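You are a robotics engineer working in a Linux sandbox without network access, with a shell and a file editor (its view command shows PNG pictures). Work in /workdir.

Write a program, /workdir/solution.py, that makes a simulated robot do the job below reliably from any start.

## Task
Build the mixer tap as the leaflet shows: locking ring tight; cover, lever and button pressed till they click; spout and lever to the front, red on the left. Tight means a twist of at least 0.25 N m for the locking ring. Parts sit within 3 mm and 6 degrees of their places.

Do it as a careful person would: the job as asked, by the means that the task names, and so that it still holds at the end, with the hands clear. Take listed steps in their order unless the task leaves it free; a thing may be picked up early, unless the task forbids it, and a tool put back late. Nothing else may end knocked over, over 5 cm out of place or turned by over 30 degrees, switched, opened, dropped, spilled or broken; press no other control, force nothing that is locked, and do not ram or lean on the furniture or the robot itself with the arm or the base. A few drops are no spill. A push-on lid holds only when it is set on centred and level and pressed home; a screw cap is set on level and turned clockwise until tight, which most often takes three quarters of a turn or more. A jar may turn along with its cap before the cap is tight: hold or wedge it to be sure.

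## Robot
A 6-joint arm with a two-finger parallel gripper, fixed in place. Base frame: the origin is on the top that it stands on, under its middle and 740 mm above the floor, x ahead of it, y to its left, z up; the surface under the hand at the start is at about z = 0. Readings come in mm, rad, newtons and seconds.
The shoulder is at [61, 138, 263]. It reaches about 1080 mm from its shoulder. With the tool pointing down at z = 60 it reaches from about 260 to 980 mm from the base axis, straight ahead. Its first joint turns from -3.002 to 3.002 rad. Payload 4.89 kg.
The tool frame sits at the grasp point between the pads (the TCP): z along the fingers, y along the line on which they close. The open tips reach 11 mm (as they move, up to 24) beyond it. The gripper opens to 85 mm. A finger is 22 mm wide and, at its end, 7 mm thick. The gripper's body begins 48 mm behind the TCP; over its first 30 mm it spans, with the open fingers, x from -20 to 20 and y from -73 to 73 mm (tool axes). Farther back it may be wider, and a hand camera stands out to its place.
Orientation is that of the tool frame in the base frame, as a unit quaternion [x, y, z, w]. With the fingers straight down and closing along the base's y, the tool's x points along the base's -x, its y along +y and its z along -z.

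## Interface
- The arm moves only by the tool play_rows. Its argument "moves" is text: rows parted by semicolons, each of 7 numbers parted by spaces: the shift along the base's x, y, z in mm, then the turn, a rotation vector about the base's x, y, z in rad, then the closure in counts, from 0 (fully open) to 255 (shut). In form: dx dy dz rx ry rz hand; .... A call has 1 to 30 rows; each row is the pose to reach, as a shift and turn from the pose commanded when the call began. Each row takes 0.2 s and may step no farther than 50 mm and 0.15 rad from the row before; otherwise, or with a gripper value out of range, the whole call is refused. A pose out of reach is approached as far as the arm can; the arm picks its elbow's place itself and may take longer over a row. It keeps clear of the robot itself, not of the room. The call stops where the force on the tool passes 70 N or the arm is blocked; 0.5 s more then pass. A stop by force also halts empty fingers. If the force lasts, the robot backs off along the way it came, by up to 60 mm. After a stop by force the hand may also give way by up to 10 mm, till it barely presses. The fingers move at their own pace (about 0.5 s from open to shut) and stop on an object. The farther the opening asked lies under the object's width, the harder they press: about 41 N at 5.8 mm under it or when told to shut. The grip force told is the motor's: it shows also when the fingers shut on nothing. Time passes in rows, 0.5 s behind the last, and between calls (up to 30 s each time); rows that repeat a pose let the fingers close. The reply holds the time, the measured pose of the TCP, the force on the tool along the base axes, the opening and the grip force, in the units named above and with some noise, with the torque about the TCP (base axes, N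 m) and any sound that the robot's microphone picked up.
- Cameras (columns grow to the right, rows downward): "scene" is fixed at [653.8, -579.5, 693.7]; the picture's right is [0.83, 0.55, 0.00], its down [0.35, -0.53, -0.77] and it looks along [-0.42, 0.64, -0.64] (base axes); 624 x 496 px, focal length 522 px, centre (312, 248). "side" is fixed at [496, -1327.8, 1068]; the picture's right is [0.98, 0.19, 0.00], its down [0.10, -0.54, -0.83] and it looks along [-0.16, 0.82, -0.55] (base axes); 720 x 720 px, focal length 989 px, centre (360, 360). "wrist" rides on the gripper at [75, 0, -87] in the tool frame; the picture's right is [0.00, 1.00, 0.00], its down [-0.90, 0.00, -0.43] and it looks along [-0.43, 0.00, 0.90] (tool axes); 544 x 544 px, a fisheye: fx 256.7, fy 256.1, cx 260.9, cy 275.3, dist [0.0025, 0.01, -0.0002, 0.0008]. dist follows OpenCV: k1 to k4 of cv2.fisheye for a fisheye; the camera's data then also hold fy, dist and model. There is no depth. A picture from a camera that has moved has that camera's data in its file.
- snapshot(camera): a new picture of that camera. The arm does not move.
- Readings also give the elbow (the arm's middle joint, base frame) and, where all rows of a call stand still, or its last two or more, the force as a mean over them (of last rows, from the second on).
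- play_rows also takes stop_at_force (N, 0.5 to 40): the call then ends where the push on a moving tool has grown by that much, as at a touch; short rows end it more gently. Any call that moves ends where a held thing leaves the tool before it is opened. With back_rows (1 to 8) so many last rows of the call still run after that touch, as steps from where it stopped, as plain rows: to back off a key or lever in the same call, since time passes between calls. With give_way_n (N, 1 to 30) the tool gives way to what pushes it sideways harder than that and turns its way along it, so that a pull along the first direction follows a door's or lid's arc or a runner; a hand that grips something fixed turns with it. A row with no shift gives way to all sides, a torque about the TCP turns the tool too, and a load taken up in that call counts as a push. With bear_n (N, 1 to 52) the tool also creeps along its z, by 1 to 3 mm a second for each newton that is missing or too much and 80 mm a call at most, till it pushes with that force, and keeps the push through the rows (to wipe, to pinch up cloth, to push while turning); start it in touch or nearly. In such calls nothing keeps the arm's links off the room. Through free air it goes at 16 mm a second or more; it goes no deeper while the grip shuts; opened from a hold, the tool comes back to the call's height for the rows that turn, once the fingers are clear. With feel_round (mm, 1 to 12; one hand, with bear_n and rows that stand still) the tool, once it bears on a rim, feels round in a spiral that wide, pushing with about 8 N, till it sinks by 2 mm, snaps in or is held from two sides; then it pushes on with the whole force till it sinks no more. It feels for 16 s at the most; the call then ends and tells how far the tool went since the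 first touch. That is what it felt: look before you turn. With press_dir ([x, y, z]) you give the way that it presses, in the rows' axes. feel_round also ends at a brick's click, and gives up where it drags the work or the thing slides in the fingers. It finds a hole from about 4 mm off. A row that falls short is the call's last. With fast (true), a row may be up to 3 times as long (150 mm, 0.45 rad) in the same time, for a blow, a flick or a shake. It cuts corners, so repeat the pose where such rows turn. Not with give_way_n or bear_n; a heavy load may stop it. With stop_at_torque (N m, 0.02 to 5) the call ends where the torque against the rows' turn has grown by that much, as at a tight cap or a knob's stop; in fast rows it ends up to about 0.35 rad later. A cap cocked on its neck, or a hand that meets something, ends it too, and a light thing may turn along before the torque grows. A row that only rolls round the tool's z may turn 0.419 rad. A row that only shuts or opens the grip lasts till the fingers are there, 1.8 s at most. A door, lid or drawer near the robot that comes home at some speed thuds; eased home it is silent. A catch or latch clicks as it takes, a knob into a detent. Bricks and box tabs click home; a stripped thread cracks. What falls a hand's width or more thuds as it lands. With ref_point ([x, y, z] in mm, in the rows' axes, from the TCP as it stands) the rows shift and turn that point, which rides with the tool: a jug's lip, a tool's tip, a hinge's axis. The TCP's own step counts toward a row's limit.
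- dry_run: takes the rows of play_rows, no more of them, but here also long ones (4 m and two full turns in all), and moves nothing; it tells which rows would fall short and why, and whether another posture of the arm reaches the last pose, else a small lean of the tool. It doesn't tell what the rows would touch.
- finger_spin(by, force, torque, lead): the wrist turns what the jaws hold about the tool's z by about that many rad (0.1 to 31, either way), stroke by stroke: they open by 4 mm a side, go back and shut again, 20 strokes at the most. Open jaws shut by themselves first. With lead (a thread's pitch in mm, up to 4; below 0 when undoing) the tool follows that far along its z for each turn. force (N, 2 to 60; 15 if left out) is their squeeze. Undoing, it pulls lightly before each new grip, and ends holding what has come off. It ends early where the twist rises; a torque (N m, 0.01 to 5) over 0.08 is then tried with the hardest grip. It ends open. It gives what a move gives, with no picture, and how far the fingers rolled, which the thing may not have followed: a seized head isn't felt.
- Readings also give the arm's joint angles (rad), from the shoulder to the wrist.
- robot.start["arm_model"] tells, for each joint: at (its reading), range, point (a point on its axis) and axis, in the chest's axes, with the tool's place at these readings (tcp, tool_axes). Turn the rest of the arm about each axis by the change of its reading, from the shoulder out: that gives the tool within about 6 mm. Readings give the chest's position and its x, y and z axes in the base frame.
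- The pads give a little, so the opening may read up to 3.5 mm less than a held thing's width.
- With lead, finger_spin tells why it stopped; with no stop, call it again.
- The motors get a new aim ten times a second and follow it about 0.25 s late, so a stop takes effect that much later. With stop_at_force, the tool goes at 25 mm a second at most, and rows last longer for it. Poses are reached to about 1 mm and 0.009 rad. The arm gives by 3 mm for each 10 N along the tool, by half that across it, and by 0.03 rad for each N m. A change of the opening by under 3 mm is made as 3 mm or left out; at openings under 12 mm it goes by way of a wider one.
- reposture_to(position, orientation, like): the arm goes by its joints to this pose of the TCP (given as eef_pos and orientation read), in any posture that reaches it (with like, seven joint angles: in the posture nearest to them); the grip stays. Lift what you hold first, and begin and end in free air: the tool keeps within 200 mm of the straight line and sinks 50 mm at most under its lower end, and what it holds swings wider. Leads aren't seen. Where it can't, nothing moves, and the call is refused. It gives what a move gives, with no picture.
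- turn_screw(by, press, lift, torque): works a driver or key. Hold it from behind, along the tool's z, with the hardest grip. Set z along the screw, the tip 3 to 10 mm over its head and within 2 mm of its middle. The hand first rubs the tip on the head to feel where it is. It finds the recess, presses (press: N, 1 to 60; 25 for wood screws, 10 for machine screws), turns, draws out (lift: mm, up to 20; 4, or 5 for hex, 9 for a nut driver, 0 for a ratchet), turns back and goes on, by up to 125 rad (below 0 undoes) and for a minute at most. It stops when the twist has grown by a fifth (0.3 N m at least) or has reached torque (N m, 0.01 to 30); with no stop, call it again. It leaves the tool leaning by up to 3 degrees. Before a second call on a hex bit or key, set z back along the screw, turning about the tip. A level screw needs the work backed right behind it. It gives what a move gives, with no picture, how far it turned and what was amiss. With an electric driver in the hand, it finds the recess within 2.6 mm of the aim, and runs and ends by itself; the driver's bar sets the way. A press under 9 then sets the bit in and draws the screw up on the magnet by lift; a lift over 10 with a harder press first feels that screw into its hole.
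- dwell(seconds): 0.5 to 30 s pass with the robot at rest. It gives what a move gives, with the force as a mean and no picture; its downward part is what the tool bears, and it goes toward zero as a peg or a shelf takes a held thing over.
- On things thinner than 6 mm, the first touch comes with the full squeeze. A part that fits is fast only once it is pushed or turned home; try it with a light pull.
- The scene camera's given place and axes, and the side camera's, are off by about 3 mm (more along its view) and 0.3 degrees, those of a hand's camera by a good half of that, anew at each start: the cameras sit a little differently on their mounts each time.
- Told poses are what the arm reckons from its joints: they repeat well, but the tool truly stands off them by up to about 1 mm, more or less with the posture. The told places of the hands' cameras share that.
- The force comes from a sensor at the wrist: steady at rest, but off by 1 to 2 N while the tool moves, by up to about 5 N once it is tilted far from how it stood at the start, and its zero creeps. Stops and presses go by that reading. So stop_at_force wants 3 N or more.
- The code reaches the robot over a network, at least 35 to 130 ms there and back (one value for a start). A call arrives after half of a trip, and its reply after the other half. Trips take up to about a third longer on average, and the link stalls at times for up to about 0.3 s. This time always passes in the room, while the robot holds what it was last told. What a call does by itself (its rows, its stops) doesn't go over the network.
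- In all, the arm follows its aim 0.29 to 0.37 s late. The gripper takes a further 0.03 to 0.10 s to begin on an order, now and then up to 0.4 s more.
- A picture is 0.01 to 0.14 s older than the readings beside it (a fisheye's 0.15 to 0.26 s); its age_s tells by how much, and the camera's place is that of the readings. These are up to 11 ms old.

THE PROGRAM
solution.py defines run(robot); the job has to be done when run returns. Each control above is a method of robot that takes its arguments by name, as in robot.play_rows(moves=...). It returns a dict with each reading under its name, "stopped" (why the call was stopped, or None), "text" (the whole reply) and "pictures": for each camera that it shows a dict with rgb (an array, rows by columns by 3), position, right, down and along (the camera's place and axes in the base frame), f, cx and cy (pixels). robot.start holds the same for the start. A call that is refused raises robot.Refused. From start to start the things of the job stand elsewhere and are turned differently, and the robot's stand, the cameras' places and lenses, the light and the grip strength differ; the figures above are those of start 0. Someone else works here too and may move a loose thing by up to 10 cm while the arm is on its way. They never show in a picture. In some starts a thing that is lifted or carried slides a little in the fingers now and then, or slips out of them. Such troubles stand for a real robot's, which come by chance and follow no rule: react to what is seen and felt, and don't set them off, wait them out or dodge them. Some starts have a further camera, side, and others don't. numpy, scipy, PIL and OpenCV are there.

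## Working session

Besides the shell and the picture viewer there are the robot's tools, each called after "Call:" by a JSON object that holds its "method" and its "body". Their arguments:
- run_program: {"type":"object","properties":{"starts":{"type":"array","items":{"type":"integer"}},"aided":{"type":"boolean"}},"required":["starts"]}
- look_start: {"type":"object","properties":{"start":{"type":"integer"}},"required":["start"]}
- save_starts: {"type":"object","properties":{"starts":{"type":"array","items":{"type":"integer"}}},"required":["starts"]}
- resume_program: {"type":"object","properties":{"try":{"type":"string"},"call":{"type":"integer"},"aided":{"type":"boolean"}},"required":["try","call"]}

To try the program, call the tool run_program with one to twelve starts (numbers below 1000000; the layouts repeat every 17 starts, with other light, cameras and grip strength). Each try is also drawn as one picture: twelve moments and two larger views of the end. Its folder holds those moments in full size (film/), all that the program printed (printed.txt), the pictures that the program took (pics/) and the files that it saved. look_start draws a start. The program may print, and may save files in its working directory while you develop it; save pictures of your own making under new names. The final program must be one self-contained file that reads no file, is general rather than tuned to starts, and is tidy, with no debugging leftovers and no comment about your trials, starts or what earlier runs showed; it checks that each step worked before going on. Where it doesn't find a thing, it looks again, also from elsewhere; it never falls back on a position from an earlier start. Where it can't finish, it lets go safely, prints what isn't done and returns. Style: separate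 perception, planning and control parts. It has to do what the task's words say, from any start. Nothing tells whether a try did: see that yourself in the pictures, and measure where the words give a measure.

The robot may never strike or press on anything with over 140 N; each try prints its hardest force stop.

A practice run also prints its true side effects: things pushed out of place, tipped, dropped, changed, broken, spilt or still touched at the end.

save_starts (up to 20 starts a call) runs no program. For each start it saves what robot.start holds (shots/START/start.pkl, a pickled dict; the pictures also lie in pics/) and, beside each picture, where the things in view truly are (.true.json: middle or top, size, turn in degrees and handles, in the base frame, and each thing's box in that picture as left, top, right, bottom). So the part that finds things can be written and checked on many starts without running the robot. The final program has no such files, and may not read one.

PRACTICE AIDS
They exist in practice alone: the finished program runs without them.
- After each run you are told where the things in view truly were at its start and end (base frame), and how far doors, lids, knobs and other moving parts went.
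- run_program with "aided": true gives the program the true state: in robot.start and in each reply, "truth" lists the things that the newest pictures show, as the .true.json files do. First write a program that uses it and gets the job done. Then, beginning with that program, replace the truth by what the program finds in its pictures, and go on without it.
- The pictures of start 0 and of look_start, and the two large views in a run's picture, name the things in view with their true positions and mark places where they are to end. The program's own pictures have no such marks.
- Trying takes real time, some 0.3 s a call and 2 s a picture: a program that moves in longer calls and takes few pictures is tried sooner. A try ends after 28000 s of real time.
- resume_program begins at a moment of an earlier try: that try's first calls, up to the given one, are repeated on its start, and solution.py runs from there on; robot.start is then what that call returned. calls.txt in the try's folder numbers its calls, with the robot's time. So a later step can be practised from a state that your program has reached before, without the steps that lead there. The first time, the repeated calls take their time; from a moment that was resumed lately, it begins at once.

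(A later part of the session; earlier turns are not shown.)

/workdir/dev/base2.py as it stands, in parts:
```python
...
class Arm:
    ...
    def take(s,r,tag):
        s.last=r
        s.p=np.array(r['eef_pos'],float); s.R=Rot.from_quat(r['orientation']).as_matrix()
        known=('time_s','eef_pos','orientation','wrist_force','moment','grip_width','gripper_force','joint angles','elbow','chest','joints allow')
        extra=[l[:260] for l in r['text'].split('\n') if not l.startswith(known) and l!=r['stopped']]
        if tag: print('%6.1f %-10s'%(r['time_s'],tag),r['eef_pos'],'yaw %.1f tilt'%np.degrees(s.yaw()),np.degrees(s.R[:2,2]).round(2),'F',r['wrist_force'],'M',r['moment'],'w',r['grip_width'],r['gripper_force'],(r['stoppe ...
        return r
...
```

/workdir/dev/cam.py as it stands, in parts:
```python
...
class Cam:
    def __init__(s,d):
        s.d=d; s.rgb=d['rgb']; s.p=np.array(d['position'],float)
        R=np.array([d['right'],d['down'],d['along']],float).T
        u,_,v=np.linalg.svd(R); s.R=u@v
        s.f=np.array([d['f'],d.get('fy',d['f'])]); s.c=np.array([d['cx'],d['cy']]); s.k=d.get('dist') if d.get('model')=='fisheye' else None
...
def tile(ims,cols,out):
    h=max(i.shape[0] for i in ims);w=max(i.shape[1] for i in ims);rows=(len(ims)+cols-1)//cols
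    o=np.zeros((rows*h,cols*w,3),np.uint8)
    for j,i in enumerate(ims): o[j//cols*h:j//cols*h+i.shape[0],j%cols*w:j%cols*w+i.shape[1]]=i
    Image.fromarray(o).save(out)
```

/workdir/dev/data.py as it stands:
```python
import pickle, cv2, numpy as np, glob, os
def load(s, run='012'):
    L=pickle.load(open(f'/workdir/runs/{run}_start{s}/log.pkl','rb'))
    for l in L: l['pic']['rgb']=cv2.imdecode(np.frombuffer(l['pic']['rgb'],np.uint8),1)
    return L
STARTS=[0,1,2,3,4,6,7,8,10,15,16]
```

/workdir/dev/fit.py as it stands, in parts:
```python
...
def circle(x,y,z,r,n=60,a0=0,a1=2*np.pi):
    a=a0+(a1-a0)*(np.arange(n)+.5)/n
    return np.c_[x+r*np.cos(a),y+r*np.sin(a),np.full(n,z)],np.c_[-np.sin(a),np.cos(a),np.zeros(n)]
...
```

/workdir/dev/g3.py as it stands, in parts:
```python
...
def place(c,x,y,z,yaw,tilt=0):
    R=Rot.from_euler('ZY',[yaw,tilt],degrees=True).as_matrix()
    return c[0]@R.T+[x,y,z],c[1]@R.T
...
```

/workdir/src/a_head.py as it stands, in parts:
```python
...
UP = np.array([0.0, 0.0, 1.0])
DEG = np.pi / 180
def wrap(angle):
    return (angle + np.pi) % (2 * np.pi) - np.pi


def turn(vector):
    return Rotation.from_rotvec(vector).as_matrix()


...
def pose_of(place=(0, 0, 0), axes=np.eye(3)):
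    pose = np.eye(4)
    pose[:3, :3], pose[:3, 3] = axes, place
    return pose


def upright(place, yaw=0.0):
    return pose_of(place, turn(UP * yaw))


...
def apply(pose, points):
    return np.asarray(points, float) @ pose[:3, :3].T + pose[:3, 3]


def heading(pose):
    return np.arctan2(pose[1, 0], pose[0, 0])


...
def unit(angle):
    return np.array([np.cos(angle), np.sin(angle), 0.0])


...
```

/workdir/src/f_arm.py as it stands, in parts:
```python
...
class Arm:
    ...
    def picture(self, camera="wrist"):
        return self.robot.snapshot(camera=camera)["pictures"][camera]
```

View /tmp/a.png

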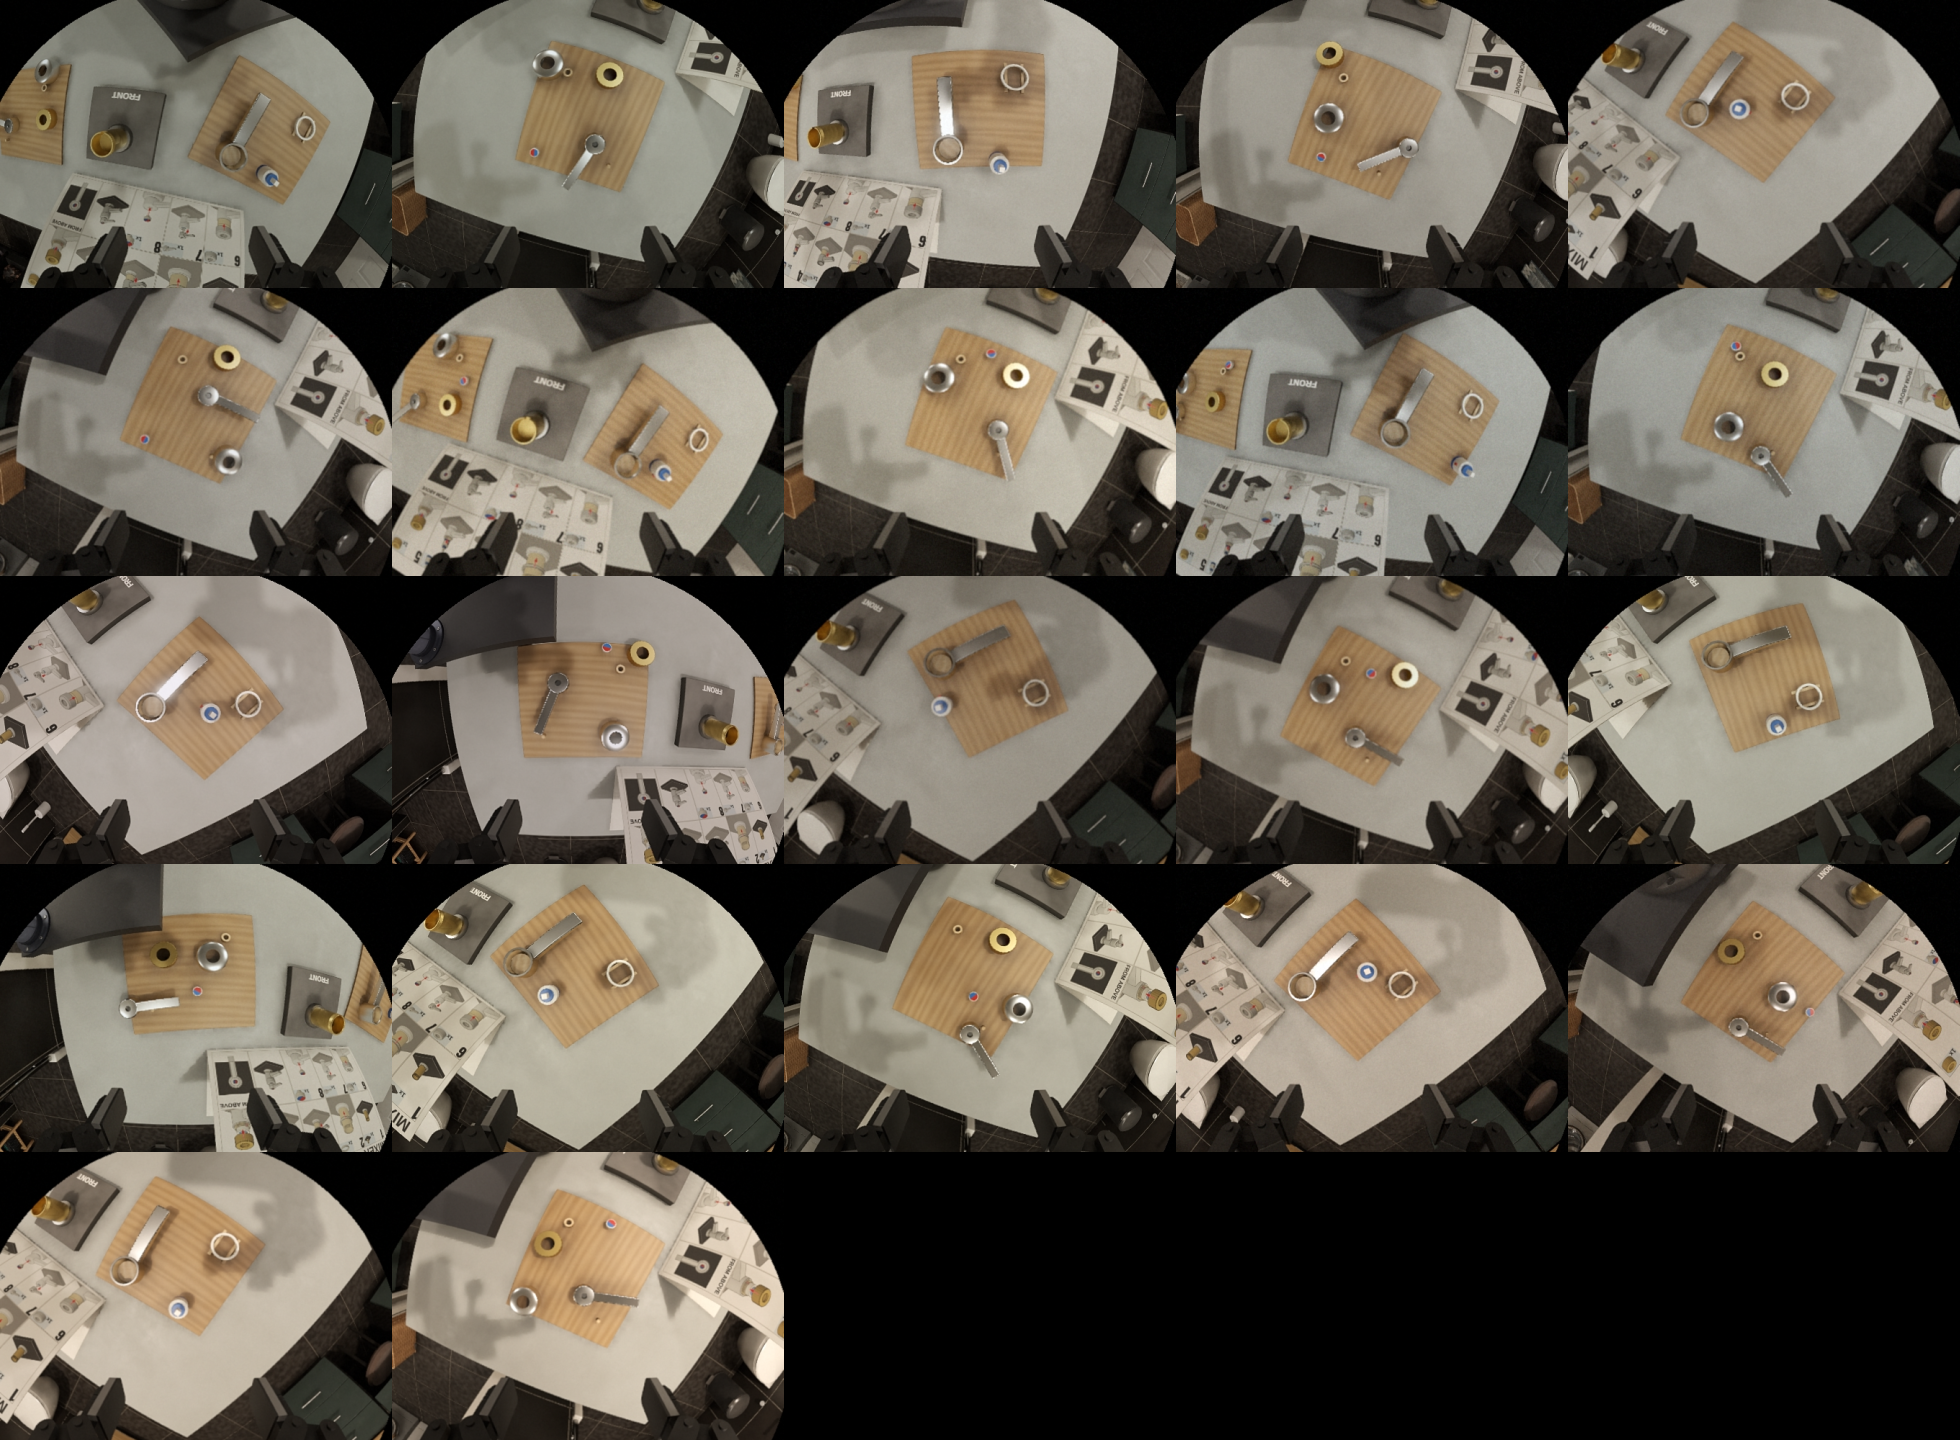

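```bash
cd /workdir; cat > src/b_shapes.py <<'E'


# ------------------------------------------------------------------ the shapes of the things
# A thing's own frame has its origin on its axis, at its underside; x points to its front.

def arc(radius, z, count=24, start=0.0, end=2 * np.pi):
    """Points on a level circle, each with its tangent."""
    angle = start + (end - start) * (np.arange(count) + 0.5) / count
    cos, sin = np.cos(angle), np.sin(angle)
    return np.stack([radius * cos, radius * sin, z + 0 * cos, -sin, cos, 0 * cos], axis=1)


def line(start, end, count=12):
    start, along = np.array(start, float), np.subtract(end, start)
    points = start + (np.arange(count)[:, None] + 0.5) / count * along
    return np.hstack([points, np.tile(along / np.linalg.norm(along), (count, 1))])


def outline(corners, count):
    return np.vstack([line(a, b, count) for a, b in zip(corners, corners[1:] + corners[:1])])


def bar(root, tip):
    """Top edges of a bar along x; root and tip are (x, half width, z)."""
    mirror = np.array([1, -1, 1])
    return np.vstack([line(root, tip, 20), line(root * mirror, tip * mirror, 20), line(tip, tip * mirror, 4)])


NONE = np.zeros((0, 6))


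@dataclass
class Shape:
    """How a thing looks from above: round edges and colours, and those that show its heading."""
    name: str
    radius: float
    height: float
    rims: np.ndarray
    colours: list
    marks: np.ndarray = field(default_factory=lambda: NONE)
    mark_colours: list = field(default_factory=list)
    rests: tuple = (8.0,)
    bar_tip: tuple = None

    @property
    def edges(self):
        return np.vstack([self.rims, self.marks])

    @property
    def keyed(self):
        return len(self.marks) > 0


BODY = Shape(
    "tap body", 20.4, 105.0,
    rims=arc(20.4, 105, 24, 0.3, 2 * np.pi - 0.3),
    colours=[("brass", arc(15, 100, 12))],
    marks=outline([(100, 75, 20), (-55, 75, 20), (-55, -75, 20), (100, -75, 20)], 30),
    mark_colours=[("dark", outline([(94, 68, 20), (-48, 68, 20), (-48, -68, 20), (94, -68, 20)], 5))],
    rests=(0.0,))
SLIP_RING = Shape(
    "slip ring", 26.2, 8.0,
    rims=np.vstack([arc(26.2, 8, 32), arc(21.5, 8, 32)]),
    colours=[("white", arc(23.8, 8))],
    rests=(15.0, 8.0))
SPOUT = Shape(
    "spout", 26.0, 53.0,
    rims=np.vstack([arc(25.8, 53, 32), arc(22.8, 53, 32)]),
    colours=[],
    marks=bar((30, 11.3, 41.5), (125.8, 12, 62)),
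    mark_colours=[("grey", line((35, 0, 43), (120, 0, 61)))],
    rests=(9.3,), bar_tip=(126, 12, 62))
CARTRIDGE = Shape(
    "cartridge", 17.5, 72.0,
    rims=np.vstack([arc(17.5, 42.2), arc(11.7, 50.6)]),
    colours=[("blue", arc(9.5, 50.6, 12)), ("white", np.vstack([arc(16, 42.2, 12), arc(2, 72, 4)]))],
    marks=outline([(4.45, 4.45, 72), (-4.45, 4.45, 72), (-4.45, -4.45, 72), (4.45, -4.45, 72)], 5))
LOCKING_RING = Shape(
    "locking ring", 24.5, 25.0,
    rims=np.vstack([arc(24.1, 25, 32), arc(12.2, 25, 32)]),
    colours=[("brass", arc(18, 25))])
COVER = Shape(
    "cover", 28.5, 30.0,
    rims=np.vstack([arc(27.3, 28.3, 32), arc(12.6, 30, 32)]),
    colours=[("grey", np.vstack([arc(16, 30, 12), arc(22, 29, 12)]))])
LEVER = Shape(
    "lever", 20.0, 28.0,
    rims=np.vstack([arc(18.4, 26, 32, 0.5, 2 * np.pi - 0.5), arc(5.2, 28, 12)]),
    colours=[("grey", arc(12, 28, 12))],
    marks=bar((24, 8.1, 27.2), (98, 7.55, 42.4)),
    mark_colours=[("grey", line((28, 0, 28), (92, 0, 41)))],
    bar_tip=(98, 8, 43))
BUTTON = Shape(
    "button", 9.0, 15.0,
    rims=arc(7.4, 15, 32),
    colours=[("painted", arc(4.5, 15, 12))],
    marks=line((-6.5, 0, 15), (6.5, 0, 15), 12),
    mark_colours=[("red", arc(4.5, 15, 6, np.pi + 0.4, 2 * np.pi - 0.4)), ("blue", arc(4.5, 15, 6, 0.4, np.pi - 0.4))])
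PARTS = [SLIP_RING, SPOUT, CARTRIDGE, LOCKING_RING, COVER, LEVER, BUTTON]
E
cat > src/c_see.py <<'E'


# ------------------------------------------------------------------ perception: pictures

def ramp(value, low, high):
    return np.clip((value - low) / (high - low), 0, 1)


def balanced(rgb):
    """The picture scaled so that the worktop, the commonest light grey in it, reads 1."""
    image = rgb.astype(np.float32)
    pixels = image[::3, ::3].reshape(-1, 3)
    value = pixels.max(axis=1)
    grey = pixels[(value > 0.6 * np.percentile(value, 90)) & (np.ptp(pixels, axis=1) < 0.2 * value)]
    return image / (np.median(grey, axis=0) if len(grey) > 200 else 160.0).astype(np.float32)


def colour_maps(image):
    red, green, blue = np.moveaxis(image, 2, 0)
    value = image.max(axis=2) + 0.05
    grey = ramp(np.ptp(image, axis=2) / value, 0.36, 0.16)
    maps = {
        "grey": grey,
        "white": grey * ramp(value, 0.65, 0.95),
        "dark": grey * ramp(value, 0.95, 0.8),
        "brass": ramp((2 * green - red - blue) / value, 0.06, 0.16),
        "blue": ramp((blue - red) / value, 0.03, 0.15),
        "red": ramp(np.minimum(red - green, red + blue - 2 * green) / value, 0.06, 0.2),
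    }
    maps["painted"] = np.maximum(maps["red"], maps["blue"])
    return maps


def edge_map(image):
    """Per pixel, the direction of the edge there as a doubled angle; its length tells how clear it is."""
    dx, dy = (cv2.Sobel(image, cv2.CV_32F, *order) / 8 for order in ((1, 0), (0, 1)))
    xx, yy, xy = (cv2.GaussianBlur((a * b).sum(axis=2), (0, 0), 0.6) for a, b in ((dx, dx), (dy, dy), (dx, dy)))
    return np.dstack([yy - xx, -2 * xy]) / (xx + yy + 0.06 ** 2)[..., None]


def sample(image, pixels, how=cv2.INTER_LINEAR):
    """The image's values at a table of (column, row) places."""
    pixels = np.asarray(pixels, np.float32)
    return np.concatenate([cv2.remap(image, pixels[k:k + 30000], None, how) for k in range(0, len(pixels), 30000)])


class View:
    """A picture with its camera; mount is the correction of the camera's told place."""

    def __init__(self, picture, mount=np.eye(4)):
        axes = np.array([picture["right"], picture["down"], picture["along"]], float).T
        self.told = pose_of(picture["position"], Rotation.from_matrix(axes).as_matrix())
        self.pose = self.told @ mount
        self.focal = np.array([picture["f"], picture.get("fy", picture["f"])], np.float32)
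        self.centre = np.array([picture["cx"], picture["cy"]], np.float32)
        self.fisheye = [float(k) for k in picture["dist"]] if picture.get("model") == "fisheye" else None
        self.image = cv2.GaussianBlur(balanced(np.asarray(picture["rgb"])), (0, 0), 0.6)
        self.colours = colour_maps(self.image)
        self.edges = edge_map(self.image)

    def project(self, points, camera=None):
        camera = (self.pose if camera is None else camera).astype(points.dtype)
        local = (points - camera[:3, 3]) @ camera[:3, :3]
        if self.fisheye is None:
            scale = 1 / np.maximum(local[..., 2], 1)
        else:
            off_axis = np.hypot(local[..., 0], local[..., 1]) + 1e-6
            angle = np.arctan2(off_axis, local[..., 2])
            scale = angle * np.polyval(np.array(self.fisheye[::-1] + [1], points.dtype), angle * angle) / off_axis
        return local[..., :2] * scale[..., None] * self.focal + self.centre

    def trace(self, points, tangents):
        """Where edge points show in the picture, and which way the edge runs there."""
        pixels = self.project(points)
        along = self.project(points + tangents / 2) - pixels
        return pixels, along / (np.hypot(along[..., 0], along[..., 1])[..., None] + 1e-9)

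    def pixel_size(self, place):
        return np.linalg.norm(place - self.pose[:3, 3]) / self.focal[0]


# ------------------------------------------------------------------ perception: finding shapes

def placed(poses, features):
    """Points and tangents of a shape's features, for each of a stack of poses."""
    poses, features = np.asarray(poses, np.float32), features.astype(np.float32)
    axes = poses[:, :3, :3].transpose(0, 2, 1)
    return features[:, :3] @ axes + poses[:, None, :3, 3], features[:, 3:] @ axes


def edge_match(view, poses, edges):
    pixels, along = view.trace(*placed(poses, edges))
    seen, x, y = sample(view.edges, pixels), along[..., 0], along[..., 1]
    return np.maximum((seen[..., 0] * (x * x - y * y) + seen[..., 1] * 2 * x * y).mean(axis=1), 0)


def colour_match(view, poses, colours):
    match = np.ones(len(poses))
    for name, patch in colours:
        match *= 0.1 + 0.9 * sample(view.colours[name], view.project(placed(poses, patch)[0])).mean(axis=1)
    return match ** (1 / max(len(colours), 1))


def rim_match(view, shape, poses):
    return edge_match(view, poses, shape.rims) * colour_match(view, poses, shape.colours)


def match(view, shape, poses):
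    """From 0 to 1, how well the picture shows the shape at each pose."""
    score = rim_match(view, shape, poses)
    if shape.keyed:
        score = np.sqrt(score * edge_match(view, poses, shape.marks) * colour_match(view, poses, shape.mark_colours))
    return score


def stack_of(places, yaws):
    poses = np.tile(np.eye(4), (len(places), len(yaws), 1, 1))
    poses[:, :, :3, 3] = np.asarray(places)[:, None]
    poses[:, :, :3, :3] = turn(np.outer(yaws, UP))
    return poses.reshape(-1, 4, 4)


def candidates(view, shape, centre, span, count=12):
    """The likeliest upright poses of the shape within span of the centre, best first."""
    step = 2 * view.pixel_size(centre)
    offsets = np.arange(-span, span + step, step)
    x, y = np.meshgrid(offsets, offsets)
    places = centre + np.stack([x.ravel(), y.ravel(), 0 * x.ravel()], axis=1)
    score = np.concatenate([rim_match(view, shape, stack_of(some, [0.0]))
                            for some in np.array_split(places, len(places) // 5000 + 1)]).reshape(x.shape)
    peaks = np.flatnonzero(score == maximum_filter(score, 5))
    peaks = peaks[np.argsort(-score.ravel()[peaks])[:count]]
    poses = stack_of(places[peaks], np.arange(0, 360, 2) * DEG if shape.keyed else [0.0])
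    score = match(view, shape, poses).reshape(len(peaks), -1)
    best = poses.reshape(len(peaks), -1, 4, 4)[np.arange(len(peaks)), score.argmax(axis=1)]
    return best[np.argsort(-score.max(axis=1))], np.sort(score.max(axis=1))[::-1]
E
cat > dev/lib.py <<'E'
import sys,glob
exec(''.join(open(f).read() for f in sorted(glob.glob('/workdir/src/[abc]_*.py'))))
from data import *
from cam import tile
TN={'tap body':(BODY,22.5),'slip ring':(SLIP_RING,0),'swivel spout':(SPOUT,51),'ceramic cartridge':(CARTRIDGE,1.5),'locking ring':(LOCKING_RING,0),'dome cover':(COVER,0),'tap lever':(LEVER,40),'index button':(BUTTON,0)}
def true_pose(T,n):
    t=T[n];sh,off=TN[n];f=np.radians(t['yaw']-90)
    return upright(np.array(t['centre'])*[1,1,0]-unit(f)*off+UP*sh.rests[0],f)
def overlay(view,shape,pose,half=None,k=4,feat=None):
    P=apply(pose,(shape.edges if feat is None else feat)[:,:3]);u=view.project(P)
    c=(u.max(0)+u.min(0))/2; half=half or int(np.ptp(u,axis=0).max()/2+12); k=400/(2*half)
    u0=c-half
    M=np.array([[k,0,-k*u0[0]],[0,k,-k*u0[1]]],float)
    im=cv2.warpAffine(np.clip(view.image*165,0,255).astype(np.uint8),M,(400,400),flags=cv2.INTER_CUBIC)
    for q in (u-u0)*k:
        if np.all(np.abs(q)<5000): cv2.circle(im,(int(round(q[0]*8)),int(round(q[1]*8))),10,(255,0,255),-1,cv2.LINE_AA,3)
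    return im
E
cd dev; cat > t1.py <<'E'
from lib import *
import time
t0=time.time()
for s in STARTS:
    L=load(s);out=''
    for l in L:
        if l['tag']=='survey1': names=['slip ring','swivel spout','ceramic cartridge']
        elif l['tag']=='survey-1': names=['locking ring','dome cover','tap lever','index button']
        elif l['tag'] in('body_high',): names=['tap body']
        else: continue
        v=View(l['pic'])
        for n in names:
            tp=true_pose(l['truth'],n);sh=TN[n][0]
            P,S=candidates(v,sh,tp[:3,3]+[20,-15,0],220)
            d=np.linalg.norm(P[:,:2,3]-tp[:2,3],axis=1)
            good=d<9
            out+=' %s %.2f/%.2f(%d)'%(sh.name[:4],S[good].max() if good.any() else 0,S[~good].max(),wrap(heading(P[0])-heading(tp))/DEG if sh.keyed else 0)
    print(s,out)
print(time.time()-t0)
E
python3 t1.py
```

```text
0  tap  0.77/0.15(0) slip 0.93/0.29(0) spou 0.70/0.35(0) cart 0.59/0.20(6) lock 0.89/0.07(0) cove 0.76/0.26(0) leve 0.70/0.43(1) butt 0.56/0.13(5)
1  tap  0.62/0.15(1) slip 0.91/0.52(0) spou 0.80/0.32(-1) cart 0.61/0.19(90) lock 0.90/0.06(0) cove 0.72/0.20(0) leve 0.67/0.35(0) butt 0.64/0.07(0)
2  tap  0.69/0.11(0) slip 0.89/0.40(0) spou 0.64/0.30(0) cart 0.77/0.12(92) lock 0.75/0.19(0) cove 0.78/0.38(0) leve 0.45/0.40(0) butt 0.67/0.11(1)
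3  tap  0.71/0.09(0) slip 0.91/0.25(0) spou 0.55/0.30(0) cart 0.37/0.15(-15) lock 0.16/0.10(0) cove 0.67/0.73(0) leve 0.64/0.38(0) butt 0.63/0.10(-2)
4  tap  0.65/0.08(0) slip 0.92/0.40(0) spou 0.71/0.33(1) cart 0.47/0.18(85) lock 0.78/0.08(0) cove 0.71/0.34(0) leve 0.58/0.38(-2) butt 0.64/0.12(1)
6  tap  0.72/0.08(0) slip 0.87/0.55(0) spou 0.85/0.33(-1) cart 0.71/0.19(1) lock 0.90/0.20(0) cove 0.74/0.26(0) leve 0.53/0.39(0) butt 0.69/0.07(0)
7  tap  0.70/0.10(0) slip 0.89/0.26(0) spou 0.50/0.32(-1) cart 0.66/0.13(-91) lock 0.24/0.05(0) cove 0.56/0.76(0) leve 0.56/0.42(0) butt 0.62/0.11(2)
8  tap  0.68/0.07(0) slip 0.92/0.29(0) spou 0.51/0.34(0) cart 0.69/0.13(84) lock 0.61/0.06(0) cove 0.78/0.26(0) leve 0.75/0.37(0) butt 0.64/0.13(2)
10  tap  0.75/0.14(0) slip 0.91/0.27(0) spou 0.60/0.31(-2) cart 0.65/0.14(-176) lock 0.90/0.19(0) cove 0.81/0.34(0) leve 0.65/0.36(-2) butt 0.69/0.14(2)
15  tap  0.78/0.16(0) slip 0.90/0.55(0) spou 0.80/0.45(0) cart 0.75/0.17(0) lock 0.75/0.07(0) cove 0.77/0.36(0) leve 0.57/0.39(0) butt 0.55/0.09(2)
16  tap  0.63/0.16(0) slip 0.88/0.43(0) spou 0.71/0.30(-1) cart 0.66/0.14(-178) lock 0.69/0.06(0) cove 0.65/0.26(0) leve 0.56/0.36(-1) butt 0.65/0.17(0)
15.4006986618042
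```

```bash
cd /workdir/dev; cat > t2.py <<'E'
from lib import *
np.set_printoptions(precision=2,suppress=True,linewidth=200)
for s in STARTS:
    L=load(s);out=''
    for l in L:
        if l['tag'] in('survey-1','locking ring'):
            v=View(l['pic']);tp=true_pose(l['truth'],'locking ring')
            P,S=candidates(v,LOCKING_RING,tp[:3,3],8)
            c=np.median(sample(v.image,v.project(placed(P[:1],arc(18,25))[0]))[0],axis=0)
            raw=np.median(sample(l['pic']['rgb'],v.project(placed(P[:1],arc(18,25))[0]))[0],axis=0)
            w=np.median(sample(v.image,v.project(placed(P[:1],arc(45,0))[0]))[0],axis=0)
            out+='%s%s '%(c,raw.astype(int))
    print(s,out,w)
E
python3 t2.py
```

```text
0 [1.34 1.25 0.91][196 183 122] [1.63 1.62 1.53][233 231 199] [1.61 1.56 1.38][219 214 172]  [0.98 0.84 0.66]
1 [1.22 1.12 0.75][188 166 104] [1.03 0.89 0.53][158 131  73] [1.24 1.12 0.74][185 162  99]  [1.06 0.96 0.91]
2 [1.4  1.31 0.98][207 188 130] [1.1  0.98 0.63][166 143  86] [1.53 1.51 1.39][232 223 191]  [1.02 0.9  0.74]
3 [1.46 1.5  1.48][254 251 227] [1.02 0.9  0.56][183 155  89] [1.38 1.29 0.97][244 220 150]  [1.05 0.9  0.7 ]
4 [1.37 1.29 0.96][209 196 138] [1.5  1.44 1.2 ][214 204 162] [1.   0.87 0.53][150 129  75]  [0.94 0.78 0.59]
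6 [1.2  1.1  0.77][196 171 114] [1.09 0.97 0.63][169 144  88] [1.35 1.27 1.01][230 207 156]  [0.99 0.87 0.77]
7 [1.5  1.51 1.42][232 225 194] [1.03 0.9  0.56][168 140  80] [1.16 1.03 0.66][170 145  84]  [0.97 0.84 0.66]
8 [0.67 0.54 0.29][112  89  43] [1.42 1.4  1.27][254 247 204] [1.33 1.25 0.94][232 213 146]  [0.9  0.77 0.6 ]
10 [1.39 1.28 0.91][231 208 132] [1.33 1.2  0.81][235 207 123] [1.49 1.54 1.6 ][255 255 236]  [1.01 0.87 0.68]
15 [0.88 0.73 0.43][143 112  59]  [0.86 0.72 0.53]
16 [0.94 0.82 0.49][187 152  82]  [0.94 0.8  0.6 ]
```

```bash
cd /workdir/dev; python3 -c "
from data import *
from cam import tile
L=load(2)
ims=[l['pic']['rgb'][:400] for l in L if l['tag'] in('survey-1','dome cover','tap lever','index button')]
tile(ims[:1]+ims[2:],3,'/tmp/a.png')
for l in L[14:]: print(l['tag'],l['truth']['tap lever'])
"; grep -v '^$' ../runs/012_start2/printed.txt | tail -5
```

```text
survey-1 {'name': 'tap lever', 'centre': [368.0, -178.0, 30.0], 'size': [40.0, 120.0, 43.0], 'yaw': 93.0, 'tilt': 0, 'foot_top_z': [8.0, 51.0]}
locking ring {'name': 'tap lever', 'centre': [368.0, -178.0, 30.0], 'size': [40.0, 120.0, 43.0], 'yaw': 93.0, 'tilt': 0, 'foot_top_z': [8.0, 51.0]}
locking ring {'name': 'tap lever', 'centre': [368.0, -178.0, 30.0], 'size': [40.0, 120.0, 43.0], 'yaw': 93.0, 'tilt': 0, 'foot_top_z': [8.0, 51.0]}
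dome cover {'name': 'tap lever', 'centre': [368.0, -178.0, 30.0], 'size': [40.0, 120.0, 43.0], 'yaw': 93.0, 'tilt': 0, 'foot_top_z': [8.0, 51.0]}
dome cover {'name': 'tap lever', 'centre': [368.0, -178.0, 30.0], 'size': [40.0, 120.0, 43.0], 'yaw': 93.0, 'tilt': 0, 'foot_top_z': [8.0, 51.0]}
tap lever {'name': 'tap lever', 'centre': [368.0, -178.0, 30.0], 'size': [40.0, 120.0, 43.0], 'yaw': 93.0, 'tilt': 0, 'foot_top_z': [8.0, 51.0]}
tap lever {'name': 'tap lever', 'centre': [307.0, -176.0, 19.0], 'size': [40.0, 120.0, 43.0], 'yaw': 92.0, 'tilt': 24, 'foot_top_z': [-25.0, 63.0]}
index button {'name': 'tap lever', 'centre': [301.0, -176.0, 19.0], 'size': [40.0, 120.0, 43.0], 'yaw': 92.0, 'tilt': 24, 'foot_top_z': [-25.0, 63.0]}
index button {'name': 'tap lever', 'centre': [301.0, -176.0, 19.0], 'size': [40.0, 120.0, 43.0], 'yaw': 92.0, 'tilt': 24, 'foot_top_z': [-25.0, 63.0]}
locking ring [326. -96.   0.] r 283 ['oooooooooooo']
tap lever [ 328. -180.    0.] r 323 ['oooooooooooo']
MOVED tap lever [368.0, -178.0, 30.0] {'name': 'tap lever', 'centre': [307.0, -176.0, 19.0], 'size': [40.0, 120.0, 43.0], 'yaw': 92.0, 'tilt': 24, 'foot_top_z': [-25.0, 63.0]}
MOVED index button [307.0, -176.0, 19.0] {'name': 'tap lever', 'centre': [301.0, -176.0, 19.0], 'size': [40.0, 120.0, 43.0], 'yaw': 92.0, 'tilt': 24, 'foot_top_z': [-25.0, 63.0]}
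```

View /tmp/a.png

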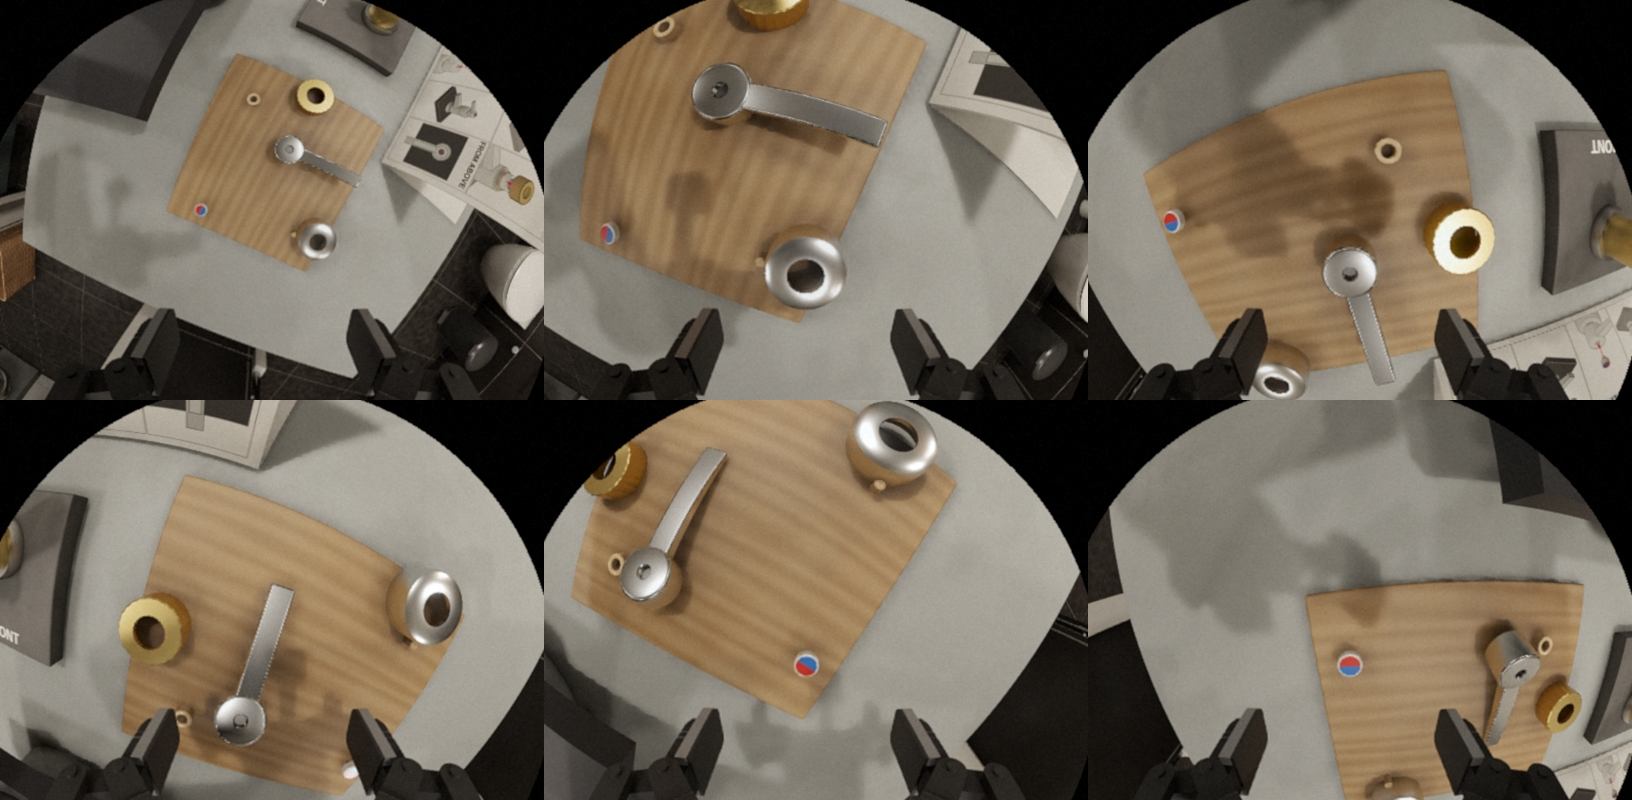

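```bash
cd /workdir; cat > src/c_see2.py <<'E'


# ------------------------------------------------------------------ perception: exact poses

FINGER_ROW = 305


def nearest_edges(view, points, tangents, reach):
    """For each model point: the picture's edge within reach pixels, its normal, and how clear it is."""
    pixels, along = view.trace(points, tangents)
    normal = along[:, ::-1] * [1, -1]
    offsets = np.arange(-reach - 1, reach + 1.01, 0.25)
    across = pixels[:, None] + offsets[:, None] * normal[:, None]
    profile = sum(sample(view.image, across + k * along[:, None], cv2.INTER_CUBIC) for k in (-1, 0, 1)) / 3
    slope, offsets = np.linalg.norm(profile[:, 4:] - profile[:, :-4], axis=2), offsets[3:-3]
    before, here, after = slope[:, :-2], slope[:, 1:-1], slope[:, 2:]
    merit = np.sqrt(here) * (here >= before) * (here > after) * np.exp(-0.5 * (offsets / reach) ** 2)
    best = (np.arange(len(points)), merit.argmax(axis=1))
    peak = 0.125 * (before - after)[best] / np.minimum((before - 2 * here + after)[best], -1e-9)
    weight = ramp(here[best], 0.02, 0.08) * (merit[best] > 0)
    return pixels + (offsets[best[1]] + np.clip(peak, -0.25, 0.25))[:, None] * normal, normal, weight


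def nudge(change, pivot=(0, 0, 0)):
    """A small motion, three shifts and three turns about the pivot, as a pose."""
    axes = turn(change[3:6])
    return pose_of(change[:3] + pivot - axes @ pivot, axes)


def fit(views, edges, pose, slack, mount_slack=None, reaches=(3, 2, 1.5, 1.5), lowest_row=np.inf):
    """Moves the pose till the edges lie on those of the pictures; slack is how far it may be off.

    With mount_slack, the hand camera's mount is fitted too. Returns the pose and the mount.
    """
    pivot = UP * edges[0, 2]
    slack = np.concatenate([slack, [] if mount_slack is None else mount_slack])
    change = np.zeros(len(slack))
    mount = np.linalg.inv(views[0].told) @ views[0].pose

    def state(values):
        return pose @ nudge(values, pivot), mount if mount_slack is None else mount @ nudge(values[6:])

    def misses(values, found):
        thing, camera = state(values)
        points = apply(thing, edges[:, :3])
        return np.concatenate([((view.project(points, view.told @ camera) - pixels) * normal).sum(axis=1)
                               for view, (pixels, normal, _) in zip(views, found)])

    for reach in reaches:
        thing, camera = state(change)
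        for view in views:
            view.pose = view.told @ camera
        found = [nearest_edges(view, apply(thing, edges[:, :3]), edges[:, 3:] @ thing[:3, :3].T, reach) for view in views]
        clarity = np.concatenate([weight * (pixels[:, 1] < lowest_row) for pixels, _, weight in found])
        for _ in range(4):
            miss = misses(change, found)
            slopes = np.stack([misses(change + step, found) - miss for step in np.diag(slack) * 1e-3], axis=1) * 1e3
            weighted = slopes.T * clarity / (miss ** 2 + (reach / 3) ** 2)
            change -= slack * np.linalg.solve(weighted @ slopes + np.eye(len(slack)), weighted @ miss + change / slack)
    return state(change)
E
cd dev; cat > t3.py <<'E'
from lib import *
import pickle
np.set_printoptions(precision=2,suppress=True,linewidth=200)
M={}
ims=[]
for s in STARTS:
    L=load(s)
    vs=[View(l['pic']) for l in L if l['tag']=='body'];tp=true_pose(L[3]['truth'],'tap body')
    p,m=fit(vs,BODY.edges,tp,[3,3,.3,.001,.001,.03],[2,2,2,.005,.005,.005],reaches=(7,5,3,2,1.5,1.5),lowest_row=330)
    M[s]=m
    singles=[]
    for v in vs:
        v.pose=v.told@m
        q,_=fit([v],BODY.edges,p,[3,3,.01,.0001,.0001,.03],lowest_row=330)
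        singles.append((q-p)[:2,3])
    print(s,'off truth',(p-tp)[:3,3],'%.1f'%(wrap(heading(p)-heading(tp))/DEG),'mount',m[:3,3],Rotation.from_matrix(m[:3,:3]).as_rotvec()/DEG,np.ravel(singles))
pickle.dump(M,open('mounts.pkl','wb'))
E
time python3 t3.py
```

```text
0 off truth [ 0.05 -0.43  0.04] 0.0 mount [-0.12 -0.71  1.27] [0.06 0.1  0.04] [ 0.02  0.01  0.03 -0.01  0.04  0.06 -0.18 -0.13]
1 off truth [-1.46  0.27  0.07] -0.1 mount [-0.55  0.5   3.59] [0.15 0.17 0.11] [ 0.02  0.04  0.05 -0.05 -0.02  0.01 -0.13  0.04]
2 off truth [-0.44 -1.37  0.  ] -0.2 mount [-0.74  1.62  0.55] [-0.03 -0.03 -0.01] [-0.07 -0.    0.09  0.11 -0.01 -0.06  0.01 -0.1 ]
3 off truth [ 0.87 -0.97  0.06] 0.0 mount [0.62 0.56 2.44] [-0.08  0.2   0.08] [-0.01 -0.1  -0.1   0.12  0.07  0.02  0.13 -0.08]
4 off truth [-0.7  -1.27  0.01] -0.2 mount [-0.6  -1.23  0.59] [-0.12  0.11  0.09] [-0.04 -0.06  0.05  0.1   0.09  0.   -0.12 -0.09]
6 off truth [ 0.99  0.39 -0.01] -0.2 mount [-0.94  0.77 -0.43] [-0.07 -0.06 -0.01] [ 0.08 -0.02 -0.04 -0.1   0.02  0.03 -0.11  0.08]
7 off truth [ 0.77 -1.45  0.07] 0.1 mount [-0.17  0.67  3.85] [ 0.15 -0.07 -0.04] [-0.03 -0.07 -0.09  0.11  0.01 -0.06  0.2  -0.04]
8 off truth [-0.47 -1.75  0.  ] -0.2 mount [0.66 0.4  0.07] [-0.13  0.23  0.11] [-0.05  0.01  0.1   0.05 -0.01 -0.04 -0.11 -0.07]
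10 off truth [ 0.07 -0.1   0.03] 0.0 mount [ 1.88 -0.25  1.87] [ 0.2   0.01 -0.05] [-0.07  0.03  0.16  0.02  0.06 -0.09 -0.16  0.04]
15 off truth [-0.71 -1.34 -0.09] -0.1 mount [ 1.1   2.81 -3.61] [-0.13  0.18  0.06] [-0.   -0.07 -0.07  0.06  0.07  0.   -0.01  0.01]
16 off truth [0.1  0.12 0.09] -0.0 mount [1.   0.39 5.52] [ 0.01 -0.02 -0.04] [ 0.09  0.17  0.16 -0.34 -0.12  0.18 -0.15  0.08]
real	0m5.010s
user	0m5.109s
sys	0m0.079s
```

```bash
cd /workdir/dev; cat > t4.py <<'E'
from lib import *
import pickle
np.set_printoptions(precision=1,suppress=True,linewidth=200)
M=pickle.load(open('mounts.pkl','rb'))
names=sys.argv[1:]
ims=[]
for n in names:
  sh=TN[n][0]
  for s in STARTS:
    L=[l for l in load(s) if l['tag']==n]
    if len(L)<2 or (s==2 and n=='tap lever'): continue
    vs=[View(l['pic'],M[s]) for l in L];tp=true_pose(L[0]['truth'],n)
    rest=tp
    P,S=candidates(vs[0],sh,tp[:3,3],10)
    p0=P[0]
    if sh is SPOUT: p0=p0@nudge(np.array([0,0,0,0,3*DEG,0]),UP*53)
    p,_=fit(vs,sh.edges,p0,[3,3,3,.05,.05,.1])
    sg=[]
    for v in vs:
        q,_=fit([v],sh.edges,p0,[3,3,3,.03,.03,.1]); sg.append(apply(q,UP*sh.height)-apply(p,UP*sh.height))
    r=np.linalg.inv(upright((0,0,0),heading(p)))[:3,:3]@p[:3,2]/DEG
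    print(n[:6],s,'top',apply(p,UP*sh.height)-tp[:3,3]*[1,1,0],'tilt',r[:2],'yaw %.1f'%(wrap(heading(p)-heading(tp))/DEG),'singles',*sg,'m %.2f %.2f'%tuple(match(v,sh,p[None])[0] for v in vs))
    if len(ims)<6*(names.index(n)+1): ims+=[overlay(v,sh,p) for v in vs[:1]]
tile(ims,6,'/tmp/a.png')
E
python3 t4.py 'slip ring' 'swivel spout' 'ceramic cartridge'
```

```text
slip r 1 top [-1.4 -0.1 21.3] tilt [0.3 0.2] yaw 159.4 singles [ 0.3 -0.6  1.5] [-0.3  0.5  1.3] m 0.92 0.92
slip r 2 top [-0.1 -0.5 21.5] tilt [-0.2 -0.4] yaw 179.6 singles [-0.3 -0.1  1.2] [0.4 0.2 1.7] m 0.93 0.93
slip r 6 top [ 1.   0.8 22. ] tilt [-0.2 -0.2] yaw -104.7 singles [0.2 0.3 0.8] [-0.1  0.2  0.8] m 0.91 0.93
slip r 7 top [ 0.3 -0.2 21.4] tilt [-0.6 -0.5] yaw -159.4 singles [ 0.4 -0.6  1.8] [ 0.4 -0.1  1.3] m 0.92 0.92
slip r 8 top [-0.8 -2.9 22.6] tilt [-0.7  0.6] yaw -77.1 singles [ 0.1  0.1 -0.2] [-0.  -0.1  0. ] m 0.92 0.92
slip r 10 top [ 1.1  0.2 22.2] tilt [ 0.2 -0.7] yaw -168.2 singles [ 0.2 -0.5  1.1] [ 0.3 -0.1  0.8] m 0.93 0.92
slip r 15 top [ 0.2 -1.4 21.4] tilt [-0.2 -0.5] yaw -178.6 singles [-0.5  0.3  1.3] [ 0.2 -0.3  0.7] m 0.92 0.93
slip r 16 top [ 0.7  0.1 22.6] tilt [ 0.8 -0. ] yaw 173.0 singles [0.  0.1 0.1] [ 0.1 -0.1  0.2] m 0.90 0.91
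swivel 1 top [-2.  -0.  61.3] tilt [2.5 0.7] yaw -2.4 singles [-0.3  0.2  0.6] [-0.4 -0.4  1.1] m 0.37 0.34
swivel 2 top [-1.3 -1.  61. ] tilt [1.6 0.3] yaw 3.3 singles [ 0. -0.  0.] [-0.5  0.3  0.8] m 0.71 0.31
swivel 6 top [ 0.2  1.9 61.4] tilt [2.6 0.5] yaw 1.3 singles [ 0.1  0.1 -0.2] [0.3 0.2 0.6] m 0.73 0.34
swivel 7 top [-0.6 -0.2 61.3] tilt [4.3 0.5] yaw -0.4 singles [-0.5 -0.  -0.9] [ 0.1 -0.4  0.7] m 0.64 0.49
swivel 8 top [-0.4 -0.9 60.5] tilt [3.2 0.6] yaw -0.4 singles [ 0.1 -0.1 -0.4] [-0.6 -0.1  1.2] m 0.66 0.62
swivel 10 top [-0.5  0.1 60.3] tilt [5.  0.9] yaw -0.0 singles [ 0.2  0.1 -0.2] [ 0.3 -0.4  1.3] m 0.73 0.67
swivel 15 top [-1.  -1.  61.2] tilt [3.  0.2] yaw 1.6 singles [ 0.1 -0.2  0.4] [0.4 0.3 0.7] m 0.74 0.43
swivel 16 top [-1.1 -0.5 61. ] tilt [ 3.7 -1.2] yaw 0.5 singles [ 0.  -0.4 -0.3] [ 0.4  0.6 -1. ] m 0.63 0.53
cerami 1 top [-0.9 -0.4 79.9] tilt [-0.2 -0.2] yaw -0.6 singles [ 0.6 -0.1  0.8] [ 0.  -0.4  1. ] m 0.65 0.68
cerami 2 top [ 0.1 -0.6 79.6] tilt [0.  0.1] yaw 179.0 singles [-0.3  0.   0.2] [ 0.6 -0.2  0.9] m 0.64 0.66
cerami 6 top [ 1.2  0.5 79.2] tilt [-0.1  0.1] yaw 88.2 singles [-0.3  0.4  1.3] [0.4 0.5 0.7] m 0.69 0.70
cerami 7 top [-0.2 -0.5 80.8] tilt [0.6 0.2] yaw -90.3 singles [0. 0. 0.] [-0.1 -0.   0.1] m 0.67 0.51
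cerami 8 top [-0.7 -2.  79.6] tilt [ 0.2 -0.1] yaw 178.2 singles [-0.4  0.6  1.1] [-0.2 -0.5  0.8] m 0.42 0.59
cerami 10 top [ 0.9  0.3 80.1] tilt [-0.5  0.1] yaw -0.4 singles [-0.4  0.2  0.3] [-0.1 -0.2  0.6] m 0.62 0.69
cerami 15 top [ 0.3 -0.9 79.8] tilt [-0.2 -0.1] yaw 179.2 singles [ 0.4 -0.7  1.3] [0.5 0.1 1. ] m 0.68 0.66
cerami 16 top [ 1.   0.  79.7] tilt [-0.2  0.1] yaw 179.3 singles [ 0.2  0.2 -0. ] [-0.1 -0.4  0.4] m 0.69 0.68
```

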